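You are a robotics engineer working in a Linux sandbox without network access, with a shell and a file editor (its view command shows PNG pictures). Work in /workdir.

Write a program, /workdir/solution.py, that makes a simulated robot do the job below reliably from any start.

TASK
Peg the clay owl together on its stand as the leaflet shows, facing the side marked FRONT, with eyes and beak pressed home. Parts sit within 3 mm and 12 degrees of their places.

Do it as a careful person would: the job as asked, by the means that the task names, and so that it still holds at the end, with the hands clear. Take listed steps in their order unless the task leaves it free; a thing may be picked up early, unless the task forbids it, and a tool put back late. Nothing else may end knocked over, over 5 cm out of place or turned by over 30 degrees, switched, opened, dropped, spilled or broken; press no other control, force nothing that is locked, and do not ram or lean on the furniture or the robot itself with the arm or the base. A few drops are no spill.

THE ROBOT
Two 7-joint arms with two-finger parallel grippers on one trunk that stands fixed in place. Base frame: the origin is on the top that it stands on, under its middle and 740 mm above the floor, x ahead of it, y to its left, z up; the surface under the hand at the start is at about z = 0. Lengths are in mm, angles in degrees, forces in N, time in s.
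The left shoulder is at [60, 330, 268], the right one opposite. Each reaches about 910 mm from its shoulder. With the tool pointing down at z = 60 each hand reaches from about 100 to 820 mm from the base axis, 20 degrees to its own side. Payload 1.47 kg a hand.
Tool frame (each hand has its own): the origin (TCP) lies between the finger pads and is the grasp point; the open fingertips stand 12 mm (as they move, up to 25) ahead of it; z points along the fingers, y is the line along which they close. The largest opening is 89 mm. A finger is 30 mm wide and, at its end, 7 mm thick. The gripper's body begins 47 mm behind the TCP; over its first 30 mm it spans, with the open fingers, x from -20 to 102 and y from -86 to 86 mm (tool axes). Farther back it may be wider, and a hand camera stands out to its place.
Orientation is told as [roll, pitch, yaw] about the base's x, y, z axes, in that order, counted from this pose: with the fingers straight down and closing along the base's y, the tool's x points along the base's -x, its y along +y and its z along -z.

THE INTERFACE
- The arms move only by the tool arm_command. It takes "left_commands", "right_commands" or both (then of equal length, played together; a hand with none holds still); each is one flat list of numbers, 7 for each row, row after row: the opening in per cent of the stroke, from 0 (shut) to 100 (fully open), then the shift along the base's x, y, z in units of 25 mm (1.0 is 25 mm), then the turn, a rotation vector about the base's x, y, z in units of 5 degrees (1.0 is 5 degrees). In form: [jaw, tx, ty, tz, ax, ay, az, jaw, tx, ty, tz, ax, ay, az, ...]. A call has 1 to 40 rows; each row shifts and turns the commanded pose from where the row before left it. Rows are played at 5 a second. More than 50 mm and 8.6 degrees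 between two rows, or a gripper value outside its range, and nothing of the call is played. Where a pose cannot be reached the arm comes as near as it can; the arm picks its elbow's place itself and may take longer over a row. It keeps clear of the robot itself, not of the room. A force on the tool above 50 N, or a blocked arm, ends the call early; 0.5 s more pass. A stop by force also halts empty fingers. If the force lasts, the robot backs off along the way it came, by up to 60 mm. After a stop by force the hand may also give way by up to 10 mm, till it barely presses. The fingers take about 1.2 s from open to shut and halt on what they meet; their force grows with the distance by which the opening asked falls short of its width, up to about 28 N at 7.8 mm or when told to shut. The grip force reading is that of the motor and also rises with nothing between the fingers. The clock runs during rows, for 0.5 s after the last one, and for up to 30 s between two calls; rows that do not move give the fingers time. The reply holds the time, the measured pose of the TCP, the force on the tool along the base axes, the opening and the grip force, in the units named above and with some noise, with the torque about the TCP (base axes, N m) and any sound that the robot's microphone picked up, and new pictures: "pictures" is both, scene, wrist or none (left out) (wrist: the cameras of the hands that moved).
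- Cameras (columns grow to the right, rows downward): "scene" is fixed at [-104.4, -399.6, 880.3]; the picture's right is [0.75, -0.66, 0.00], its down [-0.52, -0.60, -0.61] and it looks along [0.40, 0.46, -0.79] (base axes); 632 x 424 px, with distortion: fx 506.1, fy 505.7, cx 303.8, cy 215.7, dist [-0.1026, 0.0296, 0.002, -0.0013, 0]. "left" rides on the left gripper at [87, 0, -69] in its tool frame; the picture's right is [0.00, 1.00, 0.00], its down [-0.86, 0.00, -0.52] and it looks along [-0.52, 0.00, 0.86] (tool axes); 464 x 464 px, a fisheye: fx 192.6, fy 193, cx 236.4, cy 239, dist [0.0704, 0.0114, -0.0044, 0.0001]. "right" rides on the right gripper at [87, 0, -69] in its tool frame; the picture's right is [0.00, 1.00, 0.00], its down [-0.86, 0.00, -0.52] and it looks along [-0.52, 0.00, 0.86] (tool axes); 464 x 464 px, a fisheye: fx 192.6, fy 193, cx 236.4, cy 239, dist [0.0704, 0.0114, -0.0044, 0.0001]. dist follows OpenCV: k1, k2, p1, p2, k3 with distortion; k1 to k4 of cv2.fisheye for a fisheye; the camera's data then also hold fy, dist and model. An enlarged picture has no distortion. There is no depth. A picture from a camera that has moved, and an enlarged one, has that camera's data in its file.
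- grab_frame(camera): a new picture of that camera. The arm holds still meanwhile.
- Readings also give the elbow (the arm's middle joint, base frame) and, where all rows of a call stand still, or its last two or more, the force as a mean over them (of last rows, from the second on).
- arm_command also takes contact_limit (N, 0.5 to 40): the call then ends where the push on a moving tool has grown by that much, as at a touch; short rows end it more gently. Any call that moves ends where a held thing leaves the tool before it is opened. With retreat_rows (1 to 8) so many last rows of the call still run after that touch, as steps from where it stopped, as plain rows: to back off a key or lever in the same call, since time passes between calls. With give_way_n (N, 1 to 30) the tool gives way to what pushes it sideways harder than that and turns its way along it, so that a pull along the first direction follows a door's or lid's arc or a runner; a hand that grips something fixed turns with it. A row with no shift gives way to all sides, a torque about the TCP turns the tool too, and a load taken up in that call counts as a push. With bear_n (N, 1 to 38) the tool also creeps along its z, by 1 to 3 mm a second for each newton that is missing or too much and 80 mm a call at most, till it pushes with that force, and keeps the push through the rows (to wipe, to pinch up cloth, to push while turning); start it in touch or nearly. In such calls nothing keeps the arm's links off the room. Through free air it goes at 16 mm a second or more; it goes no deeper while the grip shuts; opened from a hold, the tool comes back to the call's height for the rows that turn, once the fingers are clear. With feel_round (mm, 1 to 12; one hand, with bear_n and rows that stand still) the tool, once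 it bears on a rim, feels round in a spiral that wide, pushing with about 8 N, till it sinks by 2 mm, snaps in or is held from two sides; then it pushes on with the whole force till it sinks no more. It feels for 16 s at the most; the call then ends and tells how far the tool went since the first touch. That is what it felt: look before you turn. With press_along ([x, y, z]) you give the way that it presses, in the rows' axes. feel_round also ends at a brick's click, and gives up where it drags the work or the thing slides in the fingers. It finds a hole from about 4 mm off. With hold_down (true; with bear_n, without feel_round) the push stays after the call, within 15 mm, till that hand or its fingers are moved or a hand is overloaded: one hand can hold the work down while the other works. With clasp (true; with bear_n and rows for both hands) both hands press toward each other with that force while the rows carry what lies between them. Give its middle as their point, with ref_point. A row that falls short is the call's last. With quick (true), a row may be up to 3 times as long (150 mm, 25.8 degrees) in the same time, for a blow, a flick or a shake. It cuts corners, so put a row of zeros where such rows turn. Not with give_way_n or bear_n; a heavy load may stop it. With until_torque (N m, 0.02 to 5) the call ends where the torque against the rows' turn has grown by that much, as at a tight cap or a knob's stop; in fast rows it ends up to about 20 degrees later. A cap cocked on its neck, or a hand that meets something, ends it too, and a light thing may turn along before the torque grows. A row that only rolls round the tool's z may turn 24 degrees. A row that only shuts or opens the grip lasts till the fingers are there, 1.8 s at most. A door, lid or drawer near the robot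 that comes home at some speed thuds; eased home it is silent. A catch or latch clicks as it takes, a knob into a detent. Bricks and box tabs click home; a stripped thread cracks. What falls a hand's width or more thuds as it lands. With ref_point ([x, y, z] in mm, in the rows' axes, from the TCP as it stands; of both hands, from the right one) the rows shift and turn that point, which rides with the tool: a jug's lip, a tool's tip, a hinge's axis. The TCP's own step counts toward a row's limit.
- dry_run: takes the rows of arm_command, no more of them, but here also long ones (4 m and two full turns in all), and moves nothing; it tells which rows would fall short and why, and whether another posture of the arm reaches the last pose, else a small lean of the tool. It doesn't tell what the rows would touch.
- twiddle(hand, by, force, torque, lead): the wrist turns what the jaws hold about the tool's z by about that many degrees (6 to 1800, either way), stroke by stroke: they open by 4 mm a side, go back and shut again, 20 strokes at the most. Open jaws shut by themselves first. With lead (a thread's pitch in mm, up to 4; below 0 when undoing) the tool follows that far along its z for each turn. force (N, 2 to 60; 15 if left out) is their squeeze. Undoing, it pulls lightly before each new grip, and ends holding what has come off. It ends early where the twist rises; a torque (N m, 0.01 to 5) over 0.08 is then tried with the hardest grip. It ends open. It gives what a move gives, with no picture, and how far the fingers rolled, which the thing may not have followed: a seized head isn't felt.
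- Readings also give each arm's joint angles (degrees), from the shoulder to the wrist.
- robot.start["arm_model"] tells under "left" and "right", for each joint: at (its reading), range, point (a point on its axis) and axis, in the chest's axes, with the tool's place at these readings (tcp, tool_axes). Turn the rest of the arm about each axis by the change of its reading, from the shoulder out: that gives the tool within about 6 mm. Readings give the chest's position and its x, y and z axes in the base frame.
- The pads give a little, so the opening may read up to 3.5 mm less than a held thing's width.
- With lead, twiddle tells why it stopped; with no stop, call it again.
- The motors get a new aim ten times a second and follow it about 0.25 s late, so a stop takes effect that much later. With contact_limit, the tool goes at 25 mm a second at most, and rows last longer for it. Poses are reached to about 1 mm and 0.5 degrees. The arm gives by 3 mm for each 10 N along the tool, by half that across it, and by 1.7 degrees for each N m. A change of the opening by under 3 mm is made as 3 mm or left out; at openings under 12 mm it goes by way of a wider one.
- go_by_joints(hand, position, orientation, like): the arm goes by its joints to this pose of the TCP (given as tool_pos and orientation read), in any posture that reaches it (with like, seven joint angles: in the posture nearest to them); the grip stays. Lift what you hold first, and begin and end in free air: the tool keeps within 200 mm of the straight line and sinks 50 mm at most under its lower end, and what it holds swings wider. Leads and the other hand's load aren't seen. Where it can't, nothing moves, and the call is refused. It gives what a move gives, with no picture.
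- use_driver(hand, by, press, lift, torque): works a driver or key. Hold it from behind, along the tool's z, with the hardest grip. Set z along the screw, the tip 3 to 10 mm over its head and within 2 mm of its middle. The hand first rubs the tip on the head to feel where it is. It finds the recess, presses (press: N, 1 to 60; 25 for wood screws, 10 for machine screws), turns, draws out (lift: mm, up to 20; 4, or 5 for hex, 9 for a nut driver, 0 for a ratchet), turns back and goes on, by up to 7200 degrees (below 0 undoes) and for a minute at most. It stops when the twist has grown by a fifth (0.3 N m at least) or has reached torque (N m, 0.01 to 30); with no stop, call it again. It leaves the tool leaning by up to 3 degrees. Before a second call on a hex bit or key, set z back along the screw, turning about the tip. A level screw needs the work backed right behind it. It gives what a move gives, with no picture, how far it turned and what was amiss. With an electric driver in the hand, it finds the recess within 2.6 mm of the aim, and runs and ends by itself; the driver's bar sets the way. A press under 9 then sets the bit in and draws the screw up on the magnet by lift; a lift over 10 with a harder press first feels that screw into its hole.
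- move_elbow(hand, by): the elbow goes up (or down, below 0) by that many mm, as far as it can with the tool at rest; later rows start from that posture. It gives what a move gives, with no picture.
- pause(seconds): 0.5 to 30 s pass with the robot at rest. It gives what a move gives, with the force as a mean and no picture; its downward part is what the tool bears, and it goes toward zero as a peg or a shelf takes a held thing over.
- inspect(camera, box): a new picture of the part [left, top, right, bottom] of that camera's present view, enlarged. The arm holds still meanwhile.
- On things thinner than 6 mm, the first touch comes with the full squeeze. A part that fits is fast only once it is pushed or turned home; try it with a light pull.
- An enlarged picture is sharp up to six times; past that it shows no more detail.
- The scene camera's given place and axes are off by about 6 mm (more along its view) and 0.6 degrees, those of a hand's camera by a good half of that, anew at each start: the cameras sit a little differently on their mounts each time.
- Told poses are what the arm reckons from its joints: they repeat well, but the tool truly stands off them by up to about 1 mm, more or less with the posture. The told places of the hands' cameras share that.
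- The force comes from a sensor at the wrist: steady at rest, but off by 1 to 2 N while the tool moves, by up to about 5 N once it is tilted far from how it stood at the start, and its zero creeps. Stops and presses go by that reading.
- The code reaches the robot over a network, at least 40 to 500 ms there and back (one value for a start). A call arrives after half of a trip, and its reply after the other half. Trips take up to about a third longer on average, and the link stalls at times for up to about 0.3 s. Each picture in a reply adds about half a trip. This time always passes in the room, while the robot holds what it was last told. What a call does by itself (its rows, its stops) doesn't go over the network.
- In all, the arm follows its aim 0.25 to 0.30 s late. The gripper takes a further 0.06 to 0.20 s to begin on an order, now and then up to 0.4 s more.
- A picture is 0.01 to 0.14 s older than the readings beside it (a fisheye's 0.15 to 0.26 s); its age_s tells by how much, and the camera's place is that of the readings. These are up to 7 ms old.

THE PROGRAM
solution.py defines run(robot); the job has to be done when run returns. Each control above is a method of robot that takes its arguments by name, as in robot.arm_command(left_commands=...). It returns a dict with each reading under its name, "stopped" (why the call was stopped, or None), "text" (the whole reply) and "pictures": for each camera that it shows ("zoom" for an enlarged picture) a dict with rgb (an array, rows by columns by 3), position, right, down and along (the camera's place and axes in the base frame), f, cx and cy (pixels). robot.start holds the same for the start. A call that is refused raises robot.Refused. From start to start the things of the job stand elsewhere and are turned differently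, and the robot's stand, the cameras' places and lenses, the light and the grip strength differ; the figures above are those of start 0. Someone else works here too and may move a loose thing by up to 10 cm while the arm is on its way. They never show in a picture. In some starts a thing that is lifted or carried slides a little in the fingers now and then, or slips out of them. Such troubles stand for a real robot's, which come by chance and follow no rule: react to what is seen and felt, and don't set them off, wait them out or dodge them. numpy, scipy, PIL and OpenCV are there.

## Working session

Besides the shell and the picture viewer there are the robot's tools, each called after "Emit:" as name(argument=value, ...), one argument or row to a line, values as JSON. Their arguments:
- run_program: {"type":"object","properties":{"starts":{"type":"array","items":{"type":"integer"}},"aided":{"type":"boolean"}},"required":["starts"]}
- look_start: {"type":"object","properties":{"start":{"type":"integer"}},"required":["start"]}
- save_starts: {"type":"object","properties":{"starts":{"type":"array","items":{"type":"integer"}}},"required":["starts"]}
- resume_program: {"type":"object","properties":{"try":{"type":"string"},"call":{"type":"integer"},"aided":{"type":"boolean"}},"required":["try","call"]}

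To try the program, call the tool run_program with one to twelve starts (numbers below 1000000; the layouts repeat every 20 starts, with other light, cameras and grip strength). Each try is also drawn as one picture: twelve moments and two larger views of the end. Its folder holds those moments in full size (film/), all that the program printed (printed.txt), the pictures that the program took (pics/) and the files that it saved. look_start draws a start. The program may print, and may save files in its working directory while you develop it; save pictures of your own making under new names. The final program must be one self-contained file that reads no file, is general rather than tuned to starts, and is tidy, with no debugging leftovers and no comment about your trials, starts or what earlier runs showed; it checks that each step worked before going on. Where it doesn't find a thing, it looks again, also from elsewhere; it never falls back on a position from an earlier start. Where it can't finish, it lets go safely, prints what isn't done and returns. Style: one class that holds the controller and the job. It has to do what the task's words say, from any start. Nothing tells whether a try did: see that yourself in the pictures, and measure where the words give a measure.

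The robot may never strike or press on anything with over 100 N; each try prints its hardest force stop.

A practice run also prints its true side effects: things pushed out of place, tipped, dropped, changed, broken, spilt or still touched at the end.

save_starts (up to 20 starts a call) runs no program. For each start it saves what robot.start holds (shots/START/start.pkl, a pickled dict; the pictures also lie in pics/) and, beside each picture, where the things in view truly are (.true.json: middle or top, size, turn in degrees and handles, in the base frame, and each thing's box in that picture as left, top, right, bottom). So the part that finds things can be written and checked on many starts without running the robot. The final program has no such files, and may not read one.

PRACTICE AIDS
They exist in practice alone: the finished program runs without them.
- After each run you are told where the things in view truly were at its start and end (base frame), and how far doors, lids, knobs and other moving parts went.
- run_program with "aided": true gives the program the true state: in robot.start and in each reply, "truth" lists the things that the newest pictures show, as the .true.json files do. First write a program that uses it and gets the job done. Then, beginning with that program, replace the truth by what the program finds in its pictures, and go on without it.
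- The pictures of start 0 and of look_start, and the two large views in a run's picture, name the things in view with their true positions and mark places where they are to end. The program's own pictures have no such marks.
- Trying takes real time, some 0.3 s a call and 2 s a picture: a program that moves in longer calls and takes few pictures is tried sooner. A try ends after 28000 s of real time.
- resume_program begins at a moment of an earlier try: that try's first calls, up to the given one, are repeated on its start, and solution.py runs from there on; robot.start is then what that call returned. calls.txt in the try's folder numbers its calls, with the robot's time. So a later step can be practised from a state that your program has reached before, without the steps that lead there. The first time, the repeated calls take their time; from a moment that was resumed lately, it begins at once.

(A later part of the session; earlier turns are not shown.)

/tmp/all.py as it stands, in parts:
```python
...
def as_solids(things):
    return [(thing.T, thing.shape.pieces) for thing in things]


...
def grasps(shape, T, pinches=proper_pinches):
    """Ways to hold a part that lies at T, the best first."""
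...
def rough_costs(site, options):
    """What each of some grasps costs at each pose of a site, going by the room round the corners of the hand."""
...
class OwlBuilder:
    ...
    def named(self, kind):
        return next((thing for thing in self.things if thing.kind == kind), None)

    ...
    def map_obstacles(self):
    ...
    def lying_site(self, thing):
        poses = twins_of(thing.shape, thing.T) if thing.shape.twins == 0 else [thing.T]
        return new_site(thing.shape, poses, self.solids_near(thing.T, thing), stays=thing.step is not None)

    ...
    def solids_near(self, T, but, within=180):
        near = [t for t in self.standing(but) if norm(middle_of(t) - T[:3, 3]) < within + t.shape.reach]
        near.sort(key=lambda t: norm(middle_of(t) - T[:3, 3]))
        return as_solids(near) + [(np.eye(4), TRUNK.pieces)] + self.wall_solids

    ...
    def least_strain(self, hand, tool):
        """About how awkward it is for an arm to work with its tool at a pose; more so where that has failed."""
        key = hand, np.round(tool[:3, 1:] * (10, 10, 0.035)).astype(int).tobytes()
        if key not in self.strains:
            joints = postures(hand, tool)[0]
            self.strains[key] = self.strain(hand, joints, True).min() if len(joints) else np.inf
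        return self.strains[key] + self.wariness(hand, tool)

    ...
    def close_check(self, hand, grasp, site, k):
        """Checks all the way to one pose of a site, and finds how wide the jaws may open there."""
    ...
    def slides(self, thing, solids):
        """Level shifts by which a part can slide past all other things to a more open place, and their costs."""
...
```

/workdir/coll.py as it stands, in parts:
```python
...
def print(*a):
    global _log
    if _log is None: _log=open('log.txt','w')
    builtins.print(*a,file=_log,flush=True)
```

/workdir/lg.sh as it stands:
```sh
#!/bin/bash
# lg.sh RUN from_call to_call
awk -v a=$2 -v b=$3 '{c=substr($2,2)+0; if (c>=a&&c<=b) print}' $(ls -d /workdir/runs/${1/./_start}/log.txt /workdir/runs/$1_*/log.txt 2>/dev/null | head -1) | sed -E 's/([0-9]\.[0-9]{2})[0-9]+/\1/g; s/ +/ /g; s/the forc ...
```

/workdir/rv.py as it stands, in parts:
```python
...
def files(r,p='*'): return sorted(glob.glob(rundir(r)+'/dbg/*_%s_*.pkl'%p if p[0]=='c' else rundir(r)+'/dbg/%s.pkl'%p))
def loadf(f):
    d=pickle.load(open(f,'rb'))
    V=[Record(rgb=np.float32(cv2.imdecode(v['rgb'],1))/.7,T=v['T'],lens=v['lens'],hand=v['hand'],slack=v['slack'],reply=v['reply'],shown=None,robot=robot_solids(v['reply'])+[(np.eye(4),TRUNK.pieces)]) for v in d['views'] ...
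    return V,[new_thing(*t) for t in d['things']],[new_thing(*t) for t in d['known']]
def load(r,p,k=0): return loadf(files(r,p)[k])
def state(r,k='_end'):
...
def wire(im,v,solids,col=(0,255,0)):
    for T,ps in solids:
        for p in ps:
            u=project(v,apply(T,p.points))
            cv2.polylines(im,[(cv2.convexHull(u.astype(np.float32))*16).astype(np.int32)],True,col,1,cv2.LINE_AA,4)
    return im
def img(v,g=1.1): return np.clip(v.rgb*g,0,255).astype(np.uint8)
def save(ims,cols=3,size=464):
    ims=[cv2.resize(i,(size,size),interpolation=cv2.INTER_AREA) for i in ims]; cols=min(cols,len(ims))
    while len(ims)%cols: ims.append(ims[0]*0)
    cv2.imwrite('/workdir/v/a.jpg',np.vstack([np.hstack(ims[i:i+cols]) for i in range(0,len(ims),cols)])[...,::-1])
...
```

View /workdir/v/a.jpg

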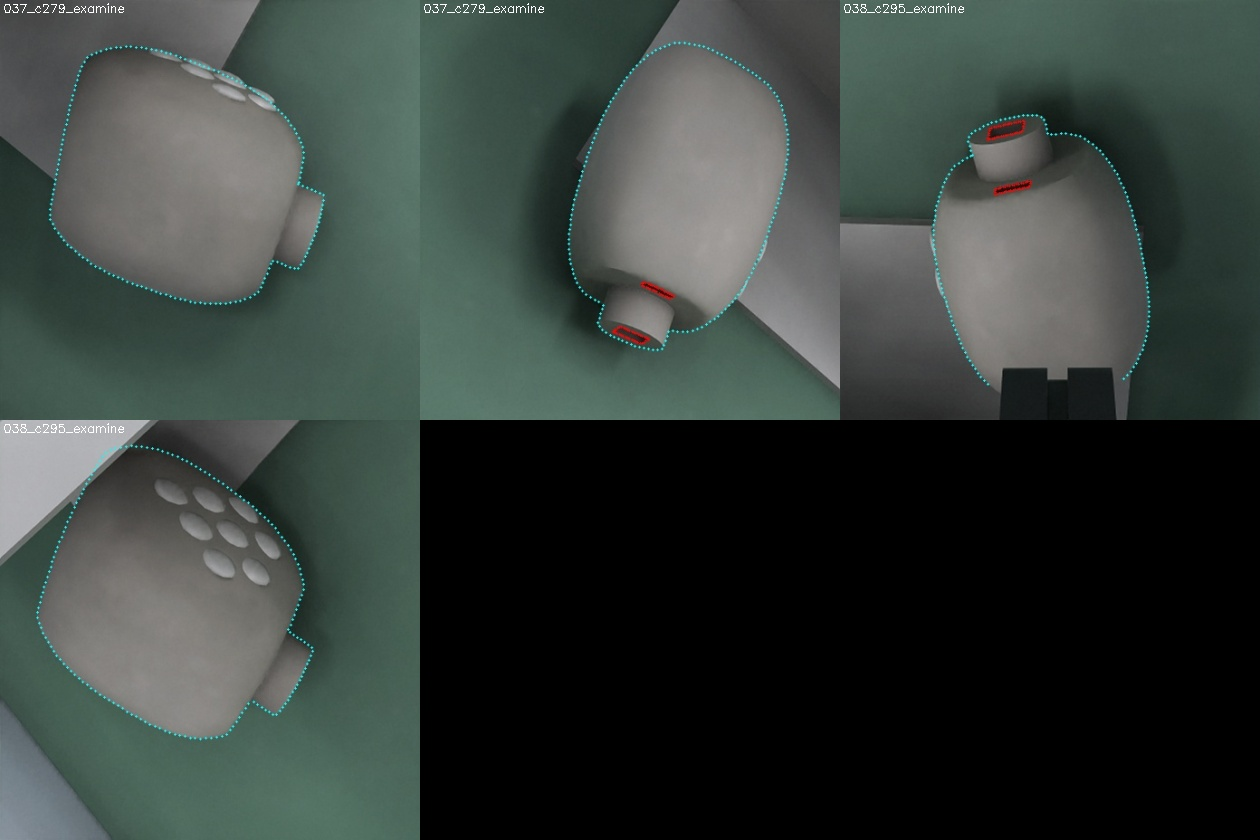

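View /workdir/runs/027_start303/film.png

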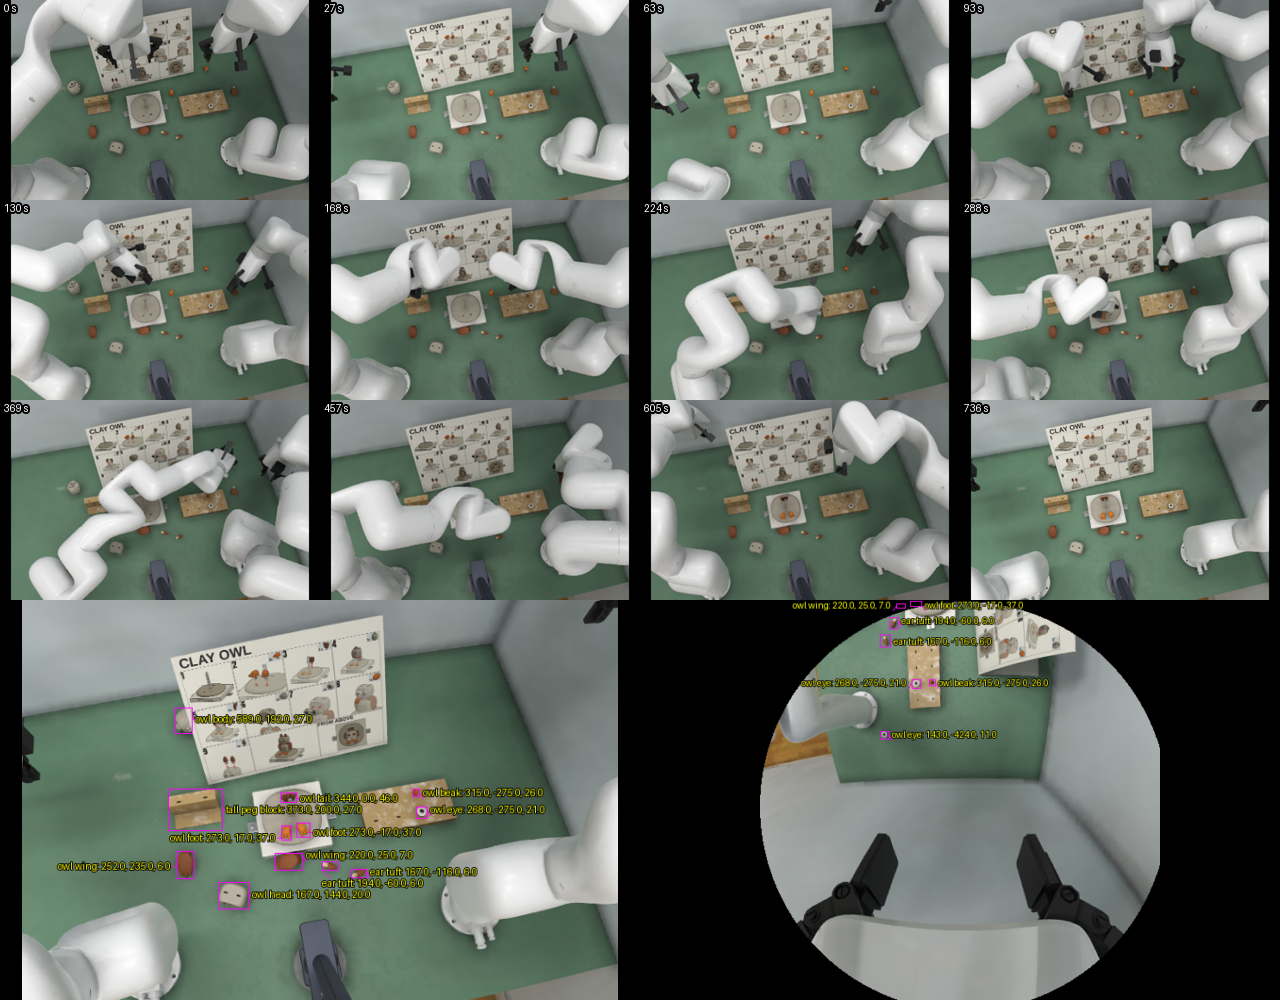

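```bash
cd /workdir && cat rv.py; cat devtail.py; cat rsim.py | head -80
```

```text
"load saved views of a run: views,things,known = load('014.3','c183')"
from sim import *
def rundir(r): return (glob.glob('/workdir/runs/'+r.replace('.','_start'))+glob.glob('/workdir/runs/%s_*'%r))[0]
def files(r,p='*'): return sorted(glob.glob(rundir(r)+'/dbg/*_%s_*.pkl'%p if p[0]=='c' else rundir(r)+'/dbg/%s.pkl'%p))
def loadf(f):
    d=pickle.load(open(f,'rb'))
    V=[Record(rgb=np.float32(cv2.imdecode(v['rgb'],1))/.7,T=v['T'],lens=v['lens'],hand=v['hand'],slack=v['slack'],reply=v['reply'],shown=None,robot=robot_solids(v['reply'])+[(np.eye(4),TRUNK.pieces)]) for v in d['views']]
    return V,[new_thing(*t) for t in d['things']],[new_thing(*t) for t in d['known']]
def load(r,p,k=0): return loadf(files(r,p)[k])
def state(r,k='_end'):
    st=pickle.load(open(rundir(r)+'/state%s.pkl'%k,'rb')); n=int(rundir(r).split('start')[-1])%20
    b=OwlBuilder(Fake(n))
    for k,v in st.items(): setattr(b,k,v)
    b.robot.r=dict(st['reply'],stopped=None); b.things=[]
    for kind,T,step,ag in st['things']:
        t=new_thing(kind,T); t.step=None if step is None else STEPS[step]; t.agreement=ag; t.snapped=True; b.things.append(t)
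    b.map_obstacles()
    return b
def wire(im,v,solids,col=(0,255,0)):
    for T,ps in solids:
        for p in ps:
            u=project(v,apply(T,p.points))
            cv2.polylines(im,[(cv2.convexHull(u.astype(np.float32))*16).astype(np.int32)],True,col,1,cv2.LINE_AA,4)
    return im
def img(v,g=1.1): return np.clip(v.rgb*g,0,255).astype(np.uint8)
def save(ims,cols=3,size=464):
    ims=[cv2.resize(i,(size,size),interpolation=cv2.INTER_AREA) for i in ims]; cols=min(cols,len(ims))
    while len(ims)%cols: ims.append(ims[0]*0)
    cv2.imwrite('/workdir/v/a.jpg',np.vstack([np.hstack(ims[i:i+cols]) for i in range(0,len(ims),cols)])[...,::-1])
def holding(r,k,c,hand):
    "builder as it was after the in-hand refit at call c"
    b=state(r,k); V,T,K=load(r,c); b.reply=V[-1].reply; b.robot.r=dict(b.reply,stopped=None)
    t=[x for x in b.things if x.kind==T[0].kind and x.step is None]
    t=max(t,key=lambda x:min(norm(x.T[:3,3]-y.T[:3,3]) for y in K)); t.T=T[0].T; t.grip=inverse(b.tool(hand))@t.T; b.held[hand]=t; b.jaws[hand]=0; b.map_obstacles()
    return b,t


# ---- dev
import time, pickle, traceback, builtins, os
np.set_printoptions(precision=2, suppress=True, linewidth=250, legacy='1.25')
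_t0 = time.time(); _f = None; _n = [0]; _B = [None]; _calls = [0]
def LOG(*a):
    global _f
    if _f is None: _f = open('log.txt', 'w')
    builtins.print('%4d c%d' % (time.time() - _t0, _calls[0]), *a, file=_f, flush=True)
def SHOW(name, views, things):
    if not views: return
    os.makedirs('dbg', exist_ok=True); ims = []
    for v in views:
        im = np.clip(v.rgb * 1.1, 0, 255).astype(np.uint8)
        for t in things:
            P, N, C = outline(t.shape, t.T, v, v.robot + as_solids(o for o in things if o is not t))
            for u, c in zip(project(v, apply(t.T, P)), C):
                cv2.circle(im, tuple(np.round(u).astype(int)), 1, (255, 0, 0) if c == 'dark' else (0, 255, 255), -1)
        ims.append(cv2.resize(im, (464, 464)))
    _n[0] += 1; f = 'dbg/%03d_c%d_%s' % (_n[0], _calls[0], name.replace(' ', ''))
    cv2.imwrite(f + '.jpg', np.hstack(ims)[..., ::-1])
    pickle.dump(dict(views=[dict(rgb=cv2.imencode('.png', np.clip(v.rgb * .7, 0, 255).round().astype(np.uint8))[1], T=v.T, lens=v.lens, hand=v.hand, slack=v.slack, reply=v.reply) for v in views],
                     things=[(t.kind, t.T) for t in things], known=[(t.kind, t.T) for t in _B[0].things]), open(f + '.pkl', 'wb'))
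class Spy:
    def __init__(s, robot): s.r = robot; s.start = robot.start; s.Refused = robot.Refused; s.t = {}; s.go = []
    def __getattr__(s, name):
        def call(**k):
            t = time.time()
            r = getattr(s.r, name)(**k); _calls[0] += 1
            a = s.t.setdefault(name, [0, 0]); a[0] += 1; a[1] = round(a[1] + time.time() - t, 1)
            for key in r:
                if 'sound' in key or 'heard' in key: LOG('SOUND', key, repr(r[key]))
            return r
        return call
_view_of = OwlBuilder.view_of
def _v(self, c, p):
    v = _view_of(self, c, p); v.reply = {k: x for k, x in self.reply.items() if k not in ('pictures', 'truth', 'text')}; return v
OwlBuilder.view_of = _v
def _state(b):
    return dict(things=[(t.kind, t.T, None if t.step is None else [s is t.step for s in STEPS].index(True), t.agreement) for t in b.things],
                reply={k: x for k, x in b.reply.items() if k not in ('pictures', 'truth')},
                **{k: getattr(b, k) for k in ('jaws', 'walls', 'wall_solids', 'edges', 'gains', 'lenses', 'told_mounts', 'mounts')})
def _restore(b, st):
    for k, v in st.items(): setattr(b, k, v)
    b.things = []
    for kind, T, step, ag in st['things']:
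        t = new_thing(kind, T); t.step = None if step is None else STEPS[step]; t.agreement = ag; t.snapped = True; b.things.append(t)
_do_step = OwlBuilder.do_step
def _d(self, step):
    k = [s is step for s in STEPS].index(True)
    if self.is_home(step): return True
    LOG('==== STEP', k, step.kind, 'clock', self.reply['clock']); os.path.exists('state%d.pkl' % k) or pickle.dump(_state(self), open('state%d.pkl' % k, 'wb'))
    return _do_step(self, step)
OwlBuilder.do_step = _d
def run(robot):
    spy = Spy(robot)
    try:
        if RESUME:
            st = pickle.loads(RESUME); now = robot.start
            pic = dict(rgb=np.tile(np.uint8([70, 100, 80]), (9, 9, 1)), position=[0, 0, 0], right=X, down=Y, along=Z, f=1, cx=0, cy=0)
            spy.start = dict(st['reply'], pictures={h: pic for h in HANDS})
            b = _B[0] = OwlBuilder(spy); _restore(b, st); b.get_bearings = lambda: True; b.note(spy.pause(seconds=0.5))
        else: b = _B[0] = OwlBuilder(spy)
        b.build()
    except Exception:
        LOG(traceback.format_exc()); print(traceback.format_exc()[-600:])
    LOG('END', spy.t, 'clock', _B[0].reply['clock']); pickle.dump(_state(_B[0]), open('state_end.pkl', 'wb'))
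"random layouts, offline: rsim.py seed..."
from sim import *
RANGE={'foot':(50,500,-390,180,8),'wing':(70,560,-50,480,1),'tail':(60,505,-410,190,5),'tuft':(60,510,-445,170,3),'eye':(140,450,-460,-280,20),'body':(80,460,-50,345,20),'head':(160,340,120,425,18)}
def rworld(seed):
    b=world(seed%20); rng=np.random.default_rng(seed)
    for t in b.things:
        if t.kind in RANGE and lowest(t.shape,t.T)<2:
            x0,x1,y0,y1,g=RANGE[t.kind]; S=as_solids(x for x in b.things if x is not t)
            for _ in range(500):
                R=turn(Z*(rng.uniform(-180,180) if t.kind!='head' else rng.normal(0,15)))@t.T[:3,:3]
                p=rng.uniform((x0,y0),(x1,y1))
                if rng.random()<.5: p=(p+rng.uniform((x0,y0),(x1,y1)))/2
                T=laid(t.shape,p,R,0); P=apply(T,t.shape.skin)
                if distance_to(S,P).min()>g and distance_to([(np.eye(4),TRUNK.pieces)],P).min()>25 and distance_to(as_solids([b.named('leaflet')]),P).min()>15 and apply(inverse(b.named('leaflet').T),P)[:,0].max()<0: t.T=T; break
    return b
def go(seed):
    b=rworld(seed); rng=np.random.default_rng(seed); ps=b.plan_shove; sh=b.shove; last=[0]; notes=[]
    def plan_shove(t): last[0]=ps(t); return last[0]
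    def shove(t):
        r=sh(t)
        if r:
            T=shifted(t.T,(last[0].way[0]-last[0].way[1])[:3,3]*.93); m=apply(T,t.shape.middle); U=pose(m)@spin(Z*rng.normal(0,25))@pose(-m)@T
            t.T=U if distance_to(as_solids(b.standing(t)),apply(U,t.shape.skin)).min()>0 else T
        notes.append('%s:%s'%(t.kind,'SHOVE%.0f'%last[0].cost if r else 'NOSHOVE')); return r
    b.plan_shove=plan_shove; b.shove=shove
    tryall(b,seed); print('   ',notes,flush=True)
if __name__=='__main__':
    for s in map(int,sys.argv[1:]): go(s)
```

```bash
cd /workdir && cat > t1.py <<'E'
from rv import *
import time
b=state('027.303'); V,T,K=load('027.303','c295'); t=T[0]; b.things.append(t); b.map_obstacles()
print(t.T.round(2), b.named('leaflet').T.round(2), b.edges)
shape=t.shape; src=b.lying_site(t)
for name,opts in (('proper',grasps(shape,t.T)),('make',grasps(shape,t.T,makeshift_pinches))):
    rc=np.array(rough_costs(src,opts))[:,0]
    ok=[g for g,c in zip(opts,rc) if c<np.inf]
    st=np.array([b.least_strain('left',t.T@g.tool) for g in ok])
    print(name,len(opts),len(ok),(st<np.inf).sum())
    seen=set()
    for g,s in zip(ok,st):
        k=tuple((t.T@g.tool)[:3,1:3].T.ravel().round(1))
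        if k in seen: continue
        seen.add(k)
        if s<np.inf:
            r=b.close_check('left',g,src,0)
            print('  ',k,round(g.cost,1),round(s,1),r and r.cost)
t0=time.time()
print(list(b.slides(t,b.solids_near(t.T,t,280))),time.time()-t0)
E
python3 t1.py 2>&1 | tail -60; cat sim.py | head -70
```

```text
[[  0.95   0.02  -0.32 599.64]
 [  0.31  -0.25   0.92 162.19]
 [ -0.06  -0.97  -0.24  35.55]
 [  0.     0.     0.     1.  ]] [[  1.    -0.07   0.   440.  ]
 [  0.07   1.     0.   -44.  ]
 [  0.     0.     1.     0.  ]
 [  0.     0.     0.     1.  ]] [[-124. -598.]
 [ 700.  596.]]
proper 1791 17 17
   (0.9, 0.3, -0.1, 0.1, -0.4, -0.9) 19.5 0.0 None
   (0.9, 0.3, -0.1, 0.1, -0.5, -0.8) 19.8 0.0 None
   (-0.9, -0.3, 0.1, 0.2, -0.7, -0.7) 20.1 0.1 None
   (-0.9, -0.3, 0.1, 0.2, -0.8, -0.6) 20.6 0.1 None
   (0.9, 0.3, -0.1, 0.2, -0.7, -0.7) 21.1 0.1 None
   (-0.9, -0.3, 0.1, 0.3, -0.9, -0.4) 21.2 1.7 None
make 20730 365 352
   (0.9, -0.4, 0.0, -0.1, -0.4, -0.9) 22.7 2.0 None
   (-1.0, 0.1, -0.0, -0.1, -0.9, -0.4) 23.6 1.3 None
   (1.0, -0.1, 0.0, -0.1, -0.5, -0.9) 24.3 0.1 None
   (1.0, -0.1, 0.0, -0.1, -0.6, -0.8) 26.1 0.1 None
   (-1.0, 0.1, -0.0, -0.1, -0.7, -0.7) 26.9 0.2 None
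   (-1.0, 0.1, -0.0, -0.1, -0.8, -0.5) 28.2 0.6 None
   (1.0, -0.1, 0.0, -0.1, -0.7, -0.7) 32.0 0.2 None
   (1.0, 0.1, 0.0, 0.1, -0.4, -0.9) 36.9 0.0 None
   (-1.0, -0.1, -0.0, 0.1, -0.8, -0.6) 38.6 0.1 None
   (1.0, 0.1, 0.0, 0.1, -0.5, -0.8) 38.7 0.1 None
   (1.0, 0.1, 0.0, 0.1, -0.7, -0.7) 39.6 0.2 None
   (-1.0, -0.1, -0.0, 0.1, -0.9, -0.4) 40.4 1.1 None
   (-1.0, -0.1, -0.0, 0.1, -1.0, -0.3) 44.6 0.4 None
   (-1.0, 0.1, -0.0, -0.1, -1.0, -0.2) 49.1 1.9 None
   (1.0, -0.1, 0.0, -0.0, -0.3, -0.9) 53.8 0.4 None
   (-1.0, -0.1, -0.0, 0.1, -0.7, -0.7) 58.7 0.3 None
[] 0.2174210548400879
import os;os.environ['OPENBLAS_NUM_THREADS']='1'
"offline planner test with truth"
import warnings;warnings.simplefilter('ignore')
import glob,sys,json,pickle,time
_s=''.join(open(f).read() for f in sorted(glob.glob('/workdir/src/[a-z]_*.py')));open('/tmp/all.py','w').write(_s);exec(compile(_s,'/tmp/all.py','exec'))
np.set_printoptions(precision=2,suppress=True,linewidth=200,legacy='1.25')
def orientation_of(T): return Rotation.from_matrix(T[:3,:3]@TOOL_DOWN).as_euler('xyz',degrees=True)
import traceback
def LOG(*a):
    if os.environ.get('V'): print(*a)
def SHOW(*a): pass
def truth(n):
    T={}
    for c in('scene','left','right'):
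        for t in json.load(open(f'shots/{n}/pics/000_{c}.true.json'))['things']: T[t['name'],tuple(t['centre'])]=t
    return list(T.values())
class Fake:
    class Refused(Exception): pass
    def __init__(s,n): s.start=pickle.load(open(f'shots/{n}/start.pkl','rb')); s.r=dict(s.start,stopped=None); s.n=0
    def arm_command(s,**k):
        s.r=dict(s.r,text='');s.n+=1
        for hand in HANDS:
            if hand+'_commands' in k:
                T=tool_pose(s.r,hand);W=[]
                for r in np.reshape(k[hand+'_commands'],(-1,7)):
                    assert norm(r[1:4])<=2 and norm(r[4:])*5<=8.6
                    T=pose(T[:3,3]+r[1:4]*25,turn(r[4:]*5)@T[:3,:3]);W.append(T);s.rows+=1
                s.r[hand+'_joint angles']=follow(hand,s.r[hand+'_joint angles'],W)[-1,0];s.r[hand+'_tool_pos']=T[:3,3];s.r[hand+'_orientation']=orientation_of(T);s.r[hand+'_width']=r[0]*.888 if r[0] else s.shut(hand)
        return s.r
    rows=0
    def pause(s,seconds): return s.r
    def dry_run(s,**k): return dict(text="")
def world(n):
    b=OwlBuilder(Fake(n)); tr=truth(n)
    st=np.array([t for t in tr if 'tall' in t['name']][0]['centre'][:2])-[63,200]
    b.edges=np.array([st+[-430,-600],st+[388,600]])
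    import builtins
    g=globals(); old=g['table_edges']; g['table_edges']=lambda f:(b.edges,(False,True)); ff=b.find_fixtures; b.find_fixtures=lambda f:None; b.find_room([]); g['table_edges']=old
    b.things=[new_thing('stand',level(*st,0))]
    for t in tr:
        k=t['name'].replace('owl ','').replace('ear ','').replace('peg ',''); s=SHAPES[k]; y,ti=t['yaw'],t['tilt']
        R={'wing':turn(Z*(y+90))@(turn(-X*ti) if ti<85 else turn(Y*ti)),'head':turn(Z*(y+90)),'body':turn(Z*(y+90))}.get(k,turn(Z*(y+(0 if s.grips else 90)))@turn(X*ti))
        T=pose(t['centre']-R@s.middle,R); lo=lowest(s,T)
        if lo<2: T=shifted(T,-Z*lo)
        elif k in('eye','beak'): T[2,3]=22
        b.things.append(new_thing(k,T))
    return b
def tryall(b,tag,steps=STEPS):
    out=[]
    def shut(hand):
        if b.held[hand]: return b.width(hand)
        w=0
        for t in b.things:
            if t.shape.grips:
                x,y,z=apply(inverse(b.tool(hand))@t.T,t.shape.skin).T
                y=y[(abs(x)<15.2)&(z<fingertip(b.width(hand)-10))&(z>-30)&(abs(y)<b.width(hand)/2)]
                if len(y): w=max(w,np.ptp(y))
        return w
    b.robot.shut=shut
    rng=np.random.default_rng(int(os.environ.get('S',0)))
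    def refit(t,views,doubt,carrier=None):
        for h in HANDS:
            if b.held[h] is t and not carrier:
                t.T=nudged(t.T,np.r_[b.tool(h)[:3,:3]@rng.normal(0,[.5,.15,.5]),rng.normal(0,.8 if t.shape.reach<25 else .4,3)]); t.grip=inverse(b.tool(h))@t.T
        return True
    if not os.environ.get('AIM'): b.aim=lambda *a,**k:'left'
    b.refit=refit; b.frame=lambda h:None; b.zoom=lambda h,*a:b.camera(h); b.unmoved=lambda h:True; b.gather=lambda *a:None; b.forget=lambda t:(out.append('F'),b.place(t,shifted(t.T,-Z*lowest(t.shape,t.T)*(lowest(t.shape,t.T)<9 or b.layings>0))))
    def check(t,step,views=()): t.T=b.seat_of(step); t.step=step; t.snapped=True
    b.check=check; b.push_home=lambda h,t:None
    def wrap(name,f):
```

```bash
cd /workdir && ./lg.sh 027.310 550 570 200 | head -30;  ./lg.sh 027.310 609 650 200; echo; ./lg.sh 027.311 319 345 200; echo; ./lg.sh 027.319 136 165 260 | awk 'NR<8||NR>18'
```

```text
1287 c552 refit beak 2 [(0.86, 50), (0.95, 345)] [-0.08 0.16 0.39] 1.13
1287 c552 SEATED beak [-0.18 0.08 0.14] 0.30
1287 c552 ==== STEP 10 tuft clock 1328.7
1290 c552 PLAN tuft left pass 16.3 [ 63.21 -147.98 6.1 ] tilts [15.0, 80.0] origin [18.6 0. 18.61] 8
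1297 c553 no route right 8 179
1307 c555 no route left 186 10
1310 c555 no route right 150 179
1317 c556 no route left 184 10
1330 c559 no route left 181 10
1337 c559 PLAN tuft left pass 22.8 [ 63.21 -147.98 6.1 ] tilts [15.0, 80.0] origin [18.6 0. 18.61] 8
1358 c566 refit tuft 1 [(0.99, 155)] [-0.15 0.27 -0.91] 0.35
1361 c568 down [0.2 0.34 0.09] [-0.9, -0.2, 0.5]
1362 c569 width 8.0 [-1.0, -0.1, 0.4] 27.5
1472 c611 refit tuft 2 [(0.99, 117), (0.98, 385)] [-0.4 -0.1 0.1] 0.67
1472 c611 SEATED tuft [ 0.05 0.22 -0.09] 0.68
1472 c611 ==== STEP 11 tuft clock 1514.2
1477 c611 SHOVE tuft left 24.7 [292.15 88.19 8.95] [-15.58 -9.02 0.03] [ 0.38 -0.83 -0.41] [-0.55 0.15 -0.82]
1501 c622 forget tuft
1515 c631 spots [(array([ 355., -283., 20.]), 'grey', 487, 2), (array([ 376., -224., 10.]), 'grey', 275, 1), (array([ 363., -180., 10.]), 'grey', 183, 1), (array([ 288., -226., 10.]), 'grey', 153, 1),
1529 c639 spots [(array([288., 85., 10.]), 'brown', 140, 1), (array([ -38., -352., 10.]), 'grey', 57, 1), (array([ 360., -300., 10.]), 'grey', 96, 1), (array([ 283., -242., 10.]), 'grey', 85, 1)]
1538 c643 examine [288.21 85.42 10. ] brown 140 2 ('tuft', 0.71, array([291.77, 86.25, 7.16]), 102, -0.5)
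1543 c645 examine [288.21 85.42 10. ] brown 140 3 ('tuft', 0.87, array([292.07, 86.43, 6.34]), 100, 0.1)
1546 c645 forget tuft
1546 c645 ==== STEP 11 tuft clock 1600.5

 722 c319 refit wing 2 [(0.9, 188), (0.76, 312)] [0.24 0.06 0.2 ] 1.77
 722 c319 SEATED wing [ 0.16 -0.14 0.18] 1.65
 722 c319 ==== STEP 5 wing clock 776.7
 739 c319 SHOVE wing right 8.5 [ 91.79 214.21 6.08] [68. 0.04 -0.03] [-1. -0. 0.] [-0. 0.34 -0.94]
 752 c320 no route left 152 217
 779 c331 forget wing

 288 c136 refit foot 2 [(0.94, 109), (0.84, 214)] [ 0.04 -0.04 -1.82] 2.62
 288 c136 SEATED foot [-0.02 0.11 0.07] 2.58
 288 c136 ==== STEP 1 foot clock 324.8
 304 c136 SHOVE foot left 5.2 [ 53.61 -199.18 8.73] [84.98 22.84 -0.02] [ 0.97 0.26 -0. ] [ 0.09 -0.33 -0.94]
 317 c137 no route right 118 214
 325 c139 SHORT ['left_joint angles: [28.4, 15.8, 16.5, 97.8, 8.2, 76.2, 21.8]', 'right_joint angles: [71.2, -46.0, 14.3, 97.8, 23.5, 51.0, -108.2]', "right hand out of reach, approached as far as the arm can: row 10 (row 10: the arm would meet the robot's bod
 326 c140 SHORT ['left_joint angles: [28.4, 15.8, 16.5, 97.8, 8.2, 76.2, 21.8]', 'right_joint angles: [71.3, -46.1, 14.2, 98.0, 23.5, 50.9, -108.3]', "right hand out of reach, approached as far as the arm can: row 1 (row 1: the arm would meet the robot's body;
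 344 c152 SHORT ['left_joint angles: [28.4, 15.8, 16.5, 97.8, 8.2, 76.2, 21.8]', 'right_joint angles: [69.3, -45.5, 14.2, 97.6, 23.5, 51.8, -104.7]', "right hand out of reach, approached as far as the arm can: row 1 (row 1: the arm would meet the robot's body;
 346 c153 SHORT ['left_joint angles: [28.4, 15.8, 16.5, 97.8, 8.2, 76.2, 21.8]', 'right_joint angles: [69.3, -45.5, 14.2, 97.6, 23.5, 51.8, -104.7]', "right hand out of reach, approached as far as the arm can: row 1 (row 1: the arm would meet the robot's body;
 347 c154 SHORT ['left_joint angles: [28.4, 15.8, 16.5, 97.8, 8.2, 76.2, 21.8]', 'right_joint angles: [69.3, -45.5, 14.2, 97.6, 23.5, 51.8, -104.7]', "right hand out of reach, approached as far as the arm can: row 1 (row 1: the arm would meet the robot's body;
 349 c155 SHORT ['left_joint angles: [28.4, 15.8, 16.5, 97.8, 8.2, 76.2, 21.8]', 'right_joint angles: [72.3, -45.9, 13.7, 98.3, 25.4, 51.1, -106.5]', "right hand out of reach, approached as far as the arm can: row 1 (row 1: the arm would meet the robot's body;
 372 c165 forget foot
```

```bash
cd /workdir && sed -n 611,623p runs/027_start310/calls.txt; grep -h "examine" runs/027_start310/log.txt | grep tuft | cut -c1-170; ls runs/027_start310/dbg | grep examine | head -30 | tr '\n' ' '; grep SHORT runs/027_start319/log.txt | head -2 | cut -c1-600
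```

```text
611 1515.3 s inspect
612 1523.5 s arm_command
613 1527.9 s arm_command
614 1532.6 s arm_command
615 1533.0 s dry_run
616 1534.1 s arm_command
617 1537.6 s arm_command
618 1538.1 s grab_frame
619 1541.5 s arm_command
620 1543.4 s arm_command
621 1546.0 s arm_command
622 1548.7 s arm_command
623 1551.4 s arm_command
 163 c83 examine [  69.13 -149.63   10.  ] brown 88 2 ('tuft', 0.97, array([  63.21, -147.98,    6.27]), 95, 0.2)
 164 c83 examine [289.9   84.69   4.88] brown 82 2 ('tuft', 0.83, array([292.15,  88.19,   8.4 ]), 119, -0.7)
1538 c643 examine [288.21  85.42  10.  ] brown 140 2 ('tuft', 0.71, array([291.77,  86.25,   7.16]), 102, -0.5)
1543 c645 examine [288.21  85.42  10.  ] brown 140 3 ('tuft', 0.87, array([292.07,  86.43,   6.34]), 100, 0.1)
1584 c665 examine [289.63  85.34   6.37] brown 129 2 ('tuft', 0.79, array([292.06,  86.18,   8.04]), 102, 1.4)
1588 c667 examine [289.63  85.34   6.37] brown 129 3 ('tuft', 0.93, array([292.18,  85.89,   7.02]), 101, 0.7)
1630 c687 examine [289.17  86.04  10.  ] brown 147 2 ('tuft', 0.92, array([292.42,  86.33,   6.23]), 100, -0.1)
1671 c707 examine [289.82  86.25  10.  ] brown 136 2 ('tuft', 0.63, array([291.98,  86.48,   6.9 ]), 101, -0.9)
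1675 c709 examine [289.82  86.25  10.  ] brown 136 3 ('tuft', 0.58, array([292.08,  87.21,   7.1 ]), 103, -0.7)
1690 c715 examine [289.82  86.25  10.  ] brown 136 5 ('tuft', 0.91, array([292.13,  86.41,   6.45]), 100, 0.2)
004_c48_examine.jpg 004_c48_examine.pkl 005_c57_examine.jpg 005_c57_examine.pkl 006_c60_examine.jpg 006_c60_examine.pkl 007_c63_examine.jpg 007_c63_examine.pkl 008_c63_examine.jpg 008_c63_examine.pkl 009_c68_examine.jpg 009_c68_examine.pkl 010_c75_examine.jpg 010_c75_examine.pkl 011_c77_examine.jpg 011_c77_examine.pkl 012_c83_examine.jpg 012_c83_examine.pkl 013_c83_examine.jpg 013_c83_examine.pkl 014_c83_examine.jpg 014_c83_examine.pkl 015_c83_examine.jpg 015_c83_examine.pkl 025_c166_examine.jpg 025_c166_examine.pkl 026_c168_examine.jpg 026_c168_examine.pkl 052_c362_examine.jpg 052_c362_examine.pkl  325 c139 SHORT ['left_joint angles: [28.4, 15.8, 16.5, 97.8, 8.2, 76.2, 21.8]', 'right_joint angles: [71.2, -46.0, 14.3, 97.8, 23.5, 51.0, -108.2]', "right hand out of reach, approached as far as the arm can: row 10 (row 10: the arm would meet the robot's body; short by 17.0 mm and 3.0 degrees)"]
 326 c140 SHORT ['left_joint angles: [28.4, 15.8, 16.5, 97.8, 8.2, 76.2, 21.8]', 'right_joint angles: [71.3, -46.1, 14.2, 98.0, 23.5, 50.9, -108.3]', "right hand out of reach, approached as far as the arm can: row 1 (row 1: the arm would meet the robot's body; short by 32.0 mm and 6.0 degrees)"]
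```

```bash
cd /workdir; for i in 012 013 014 015; do python3 - <<E
import pickle
d=pickle.load(open('runs/027_start310/dbg/${i}_c83_examine.pkl','rb'))
print('$i',[(k,T[:3,3].round()) for k,T in d['things']])
E
done 2>&1 | tail -4; grep -h "examine" runs/025_start110/log.txt runs/016_start10/log.txt | grep tuft | cut -c1-170; grep -h "PLAN tuft" runs/025_start110/log.txt runs/016_start10/log.txt
```

```text
012 [('eye', array([ 242., -403.,   12.]))]
013 [('beak', array([ 353., -236.,   21.]))]
014 [('tuft', array([  63., -152.,    7.]))]
015 [('tuft', array([296.,  88.,  11.]))]
 216 c77 examine [288.94  88.5   10.  ] brown 95 2 ('tuft', 0.67, array([291.97,  87.94,  10.14]), 120, 0.8)
 227 c79 examine [288.94  88.5   10.  ] brown 95 3 ('tuft', 0.94, array([292.14,  88.15,   8.59]), 115, 0.2)
 233 c81 examine [  61.61 -145.92    3.34] brown 94 2 ('tuft', 0.97, array([  62.65, -148.29,    5.73]), 95, -0.3)
 172 c94 examine [  62.19 -147.61    3.69] brown 101 2 ('tuft', 0.97, array([  63.06, -148.33,    6.97]), 95, 0.9)
 178 c98 examine [289.41  83.62   5.52] brown 70 2 ('tuft', 0.92, array([292.46,  87.38,   7.98]), 115, -0.4)
1334 c573 PLAN tuft left pass 17.7 [  62.65 -148.29    6.01] tilts [5.0, 90.0] origin [17.2  -0.   19.77] 8
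1466 c633 PLAN tuft right pass 22.2 [292.14  88.15   8.41] tilts [35.0, 80.0] origin [-18.6    0.    20.61] 8
1243 c667 PLAN tuft left pass 20.0 [  63.06 -148.33    6.26] tilts [6.0, 90.0] origin [17.2   0.   20.77] 8
1359 c724 PLAN tuft right pass 23.1 [292.46  87.38   8.32] tilts [35.0, 80.0] origin [-19.8   -0.    20.61] 8
```

```bash
cd /workdir && python3 - <<'E'
from rv import *
ims=[]
for f in ['runs/027_start310/dbg/015_c83_examine.pkl']+files('027.310','c715'):
    V,T,K=loadf(f); st=[k for k in K if k.kind=='stand']
    for v in V[:4]: ims.append(wire(img(v,1.3),v,as_solids(T)+[(st[0].T,st[0].shape.pieces[3:])]))
    print(T[0].T.round(2), st[0].T[:3,3])
save(ims,3,420)
E
```

```text
[[  0.16   0.45  -0.88 296.07]
 [  0.94  -0.35  -0.01  88.25]
 [ -0.31  -0.82  -0.48  10.56]
 [  0.     0.     0.     1.  ]] [310.     0.03  -0.46]
[[  0.05   0.19  -0.98 296.52]
 [  0.99   0.12   0.07  86.09]
 [  0.13  -0.98  -0.18   7.26]
 [  0.     0.     0.     1.  ]] [310.09   0.32  -0.13]
```

View /workdir/v/a.jpg

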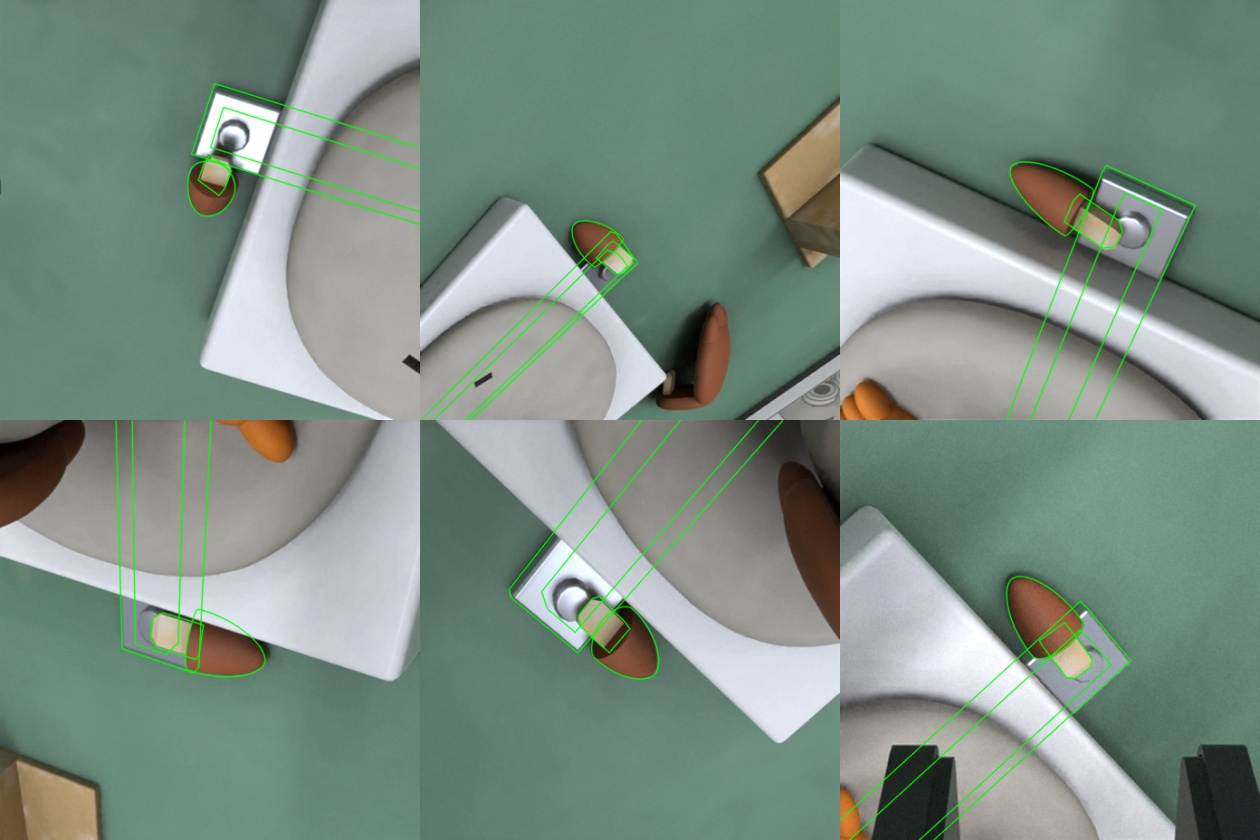

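```bash
cd /workdir && grep -n "def breast_contrast" -A16 src/f_finding.py; cat src/b_arm.py | sed -n 95,200p; ls runs/027_start303/pics | grep -v zoom | tail -20 | tr '\n' ' '
```

```text
274:def breast_contrast(T, view):
275-    """How much paler the places of the body's dots are than the clay between them; None if they face away."""
276-    if unit(view.T[:3, 3] - apply(T, BREAST_DOTS[4])) @ -T[:3, 0] < 0.35:
277-        return None
278-    gaps = BREAST_DOTS[[1, 2, 4, 6, 7]]
279-    dots, clay = (sample(view.rgb, project(view, apply(T, p))[None])[0, :, 1] for p in (gaps, gaps + (0.8, 0, -6)))
280-    return np.median(dots / clay)
        q2 = np.arccos(np.clip(R3[:, 2, 2], -1, 1))
        q1 = np.arctan2(R3[:, 1, 2], R3[:, 0, 2])
        q3 = np.arctan2(R3[:, 2, 1], -R3[:, 2, 0])
    q = np.r_[np.c_[q1, q2, q3, q4, q5, q6, q7], np.c_[q1 + np.pi, -q2, q3 + np.pi, q4, q5, q6, q7]]
    real = np.isfinite(q).all(1)
    q, which = np.degrees(q[real]), np.tile(which, 2)[real]
    q[:, ::2] *= SIDE[hand]
    middle = (JOINT_LOW + JOINT_HIGH) / 2
    q = (q - middle + 180) % 360 - 180 + middle
    within = joint_room(q) > spare
    within[within] = elbow_sag(hand, q[within]) < sag
    return q[within], which[within]


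def joint_room(joints):
    return np.minimum(joints - JOINT_LOW, JOINT_HIGH - joints).min(-1)


def jacobians(hand, R, p):
    axes = np.stack([R[:, i + 1, :, 1] if i % 2 else SIDE[hand] * R[:, i + 1, :, 2] for i in range(7)], 1)
    return np.concatenate([np.cross(axes, p[:, 8:] - p[:, 1:8]) / 300, axes], -1).transpose(0, 2, 1)


def agility(hand, joints):
    """How far postures are from a singular one."""
    J = jacobians(hand, *link_frames(hand, joints))
    return np.sqrt(np.abs(np.linalg.eigvalsh(J @ J.transpose(0, 2, 1))[:, 0]))


def elbow_sag(hand, joints):
    """By what angle the elbow has swung from its highest place, about the line from shoulder to wrist."""
    elbow, wrist = np.moveaxis(link_frames(hand, joints)[1][:, 4:6] - shoulder(hand), 1, 0)
    return angle_between(np.cross(wrist, elbow), np.cross(wrist, Z))


def follow(hand, joints, way):
    """The postures that N given ones pass through as the tool follows a list of close poses."""
    q = np.array(np.atleast_2d(joints), float)
    out = []
    for T in way:
        for _ in range(2):
            R, p = link_frames(hand, q)
            J = jacobians(hand, R, p)
            D = T[..., :3, :3] @ R[:, 8].transpose(0, 2, 1)
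            D = (D - D.transpose(0, 2, 1)) / 2
            miss = np.c_[(T[..., :3, 3] - p[:, 8]) / 300, D[:, 2, 1], D[:, 0, 2], D[:, 1, 0]]
            Jt = J.transpose(0, 2, 1)
            q = q + np.degrees((Jt @ np.linalg.solve(J @ Jt + 1e-5 * np.eye(6), miss[..., None]))[..., 0])
        out.append(q)
    return np.array(out)


def straight(A, B, step=15.0, angle=5.0):
    """Close poses on the straight way from A to B, without A."""
    distance, turned = apart(A, B)
    count = int(max(1, np.ceil(distance / step), np.ceil(turned / angle)))
    return [between(A, B, (i + 1) / count) for i in range(count)]


def sweep(hand, start, end):
    """The tool's way, in steps that fit a row, as all joints turn evenly from one posture to another."""
    way = tool_of(hand, np.linspace(start, end, 21))
    steps = np.array([apart(A, B) for A, B in zip(way, way[1:])]) / (42, 7.5)
    return tool_of(hand, np.linspace(start, end, int(20 * steps.max()) + 3))[1:]


def knuckle(opening):
    """Where a finger's outer hinge lies (y, z in the tool's axes) at this opening."""
    y = opening / 2 + 26.0
    return y, np.sqrt(55.0 ** 2 - (y - 35.0) ** 2) - 90.8


def hand_balls(opening):
    """A rough hull of the gripper and its camera, as balls in the tool's axes."""
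    y, z = knuckle(opening)
    half = [(0, 14, -125, 42), (0, 20, -95, 38), (0, 25, -68, 30), (0, y - 4, z, 22),
            (0, y - 18, z + 24, 20), (7, y - 22, z + 51, 12), (-7, y - 22, z + 51, 12)]
    camera = [(50, 0, -112, 20), (70, 0, -95, 20), (92, 0, -78, 26)]
    return np.array(half + [(a, -b, c, r) for a, b, c, r in half] + camera, float)


def arm_balls(hand, joints, on_tool):
    """Centres (N, balls, 3), radii and links of the balls that cover an arm and what rides on its tool."""
    R, p = link_frames(hand, joints)
    links = np.r_[BALL_LINK, np.full(len(on_tool), 8)]
    local = np.r_[ARM_BALLS[:, 1:4] * [1, SIDE[hand], 1], on_tool[:, :3]]
    return p[:, links] + np.einsum("nbij,bj->nbi", R[:, links], local), np.r_[ARM_BALLS[:, 4], on_tool[:, 3]], links


def box(T, low, high):
    """An obstacle that spans low to high in the axes T."""
    low, high = np.array(low, float), np.array(high, float)
    T, half = T @ pose((low + high) / 2), np.abs(high - low) / 2
    return Record(into=inverse(T), half=half, top=T[2, 3] + np.abs(T[2, :3]) @ half)


def box_distance(block, points):
    d = np.abs(apply(block.into, points)) - block.half
    return norm(np.maximum(d, 0)) + np.minimum(d.max(-1), 0)


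def ball_gap(centres, radii, others, other_radii):
    """The least gap between two sets of balls, for each of N postures."""
    square = ((centres ** 2).sum(-1)[..., None] + (others ** 2).sum(-1)[..., None, :]
              - 2 * centres @ np.swapaxes(others, -1, -2))
    return (np.sqrt(np.maximum(square, 0)) - radii[:, None] - other_radii).min((-1, -2))
333_right.json 333_right.png 335_right.json 335_right.png 341_left.json 341_left.png 343_left.json 343_left.png 345_right.json 345_right.png 347_right.json 347_right.png 356_left.json 356_left.png 358_left.json 358_left.png 360_right.json 360_right.png 362_right.json 362_right.png 
```

```bash
cd /workdir && python3 - <<'E'
import glob,cv2,numpy as np
fs=[f for f in sorted(glob.glob('runs/027_start303/pics/*.png')+glob.glob('runs/027_start303/pics/*.jpg')) if 'zoom' not in f and 'left' in f][-6:]
print(fs)
ims=[cv2.resize(cv2.imread(f),(464,464)) for f in fs]
while len(ims)<6: ims.append(ims[0]*0)
cv2.imwrite('v/a.jpg',np.vstack([np.hstack(ims[:3]),np.hstack(ims[3:])]))
E
```

```text
['runs/027_start303/pics/328_left.png', 'runs/027_start303/pics/330_left.png', 'runs/027_start303/pics/341_left.png', 'runs/027_start303/pics/343_left.png', 'runs/027_start303/pics/356_left.png', 'runs/027_start303/pics/358_left.png']
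```

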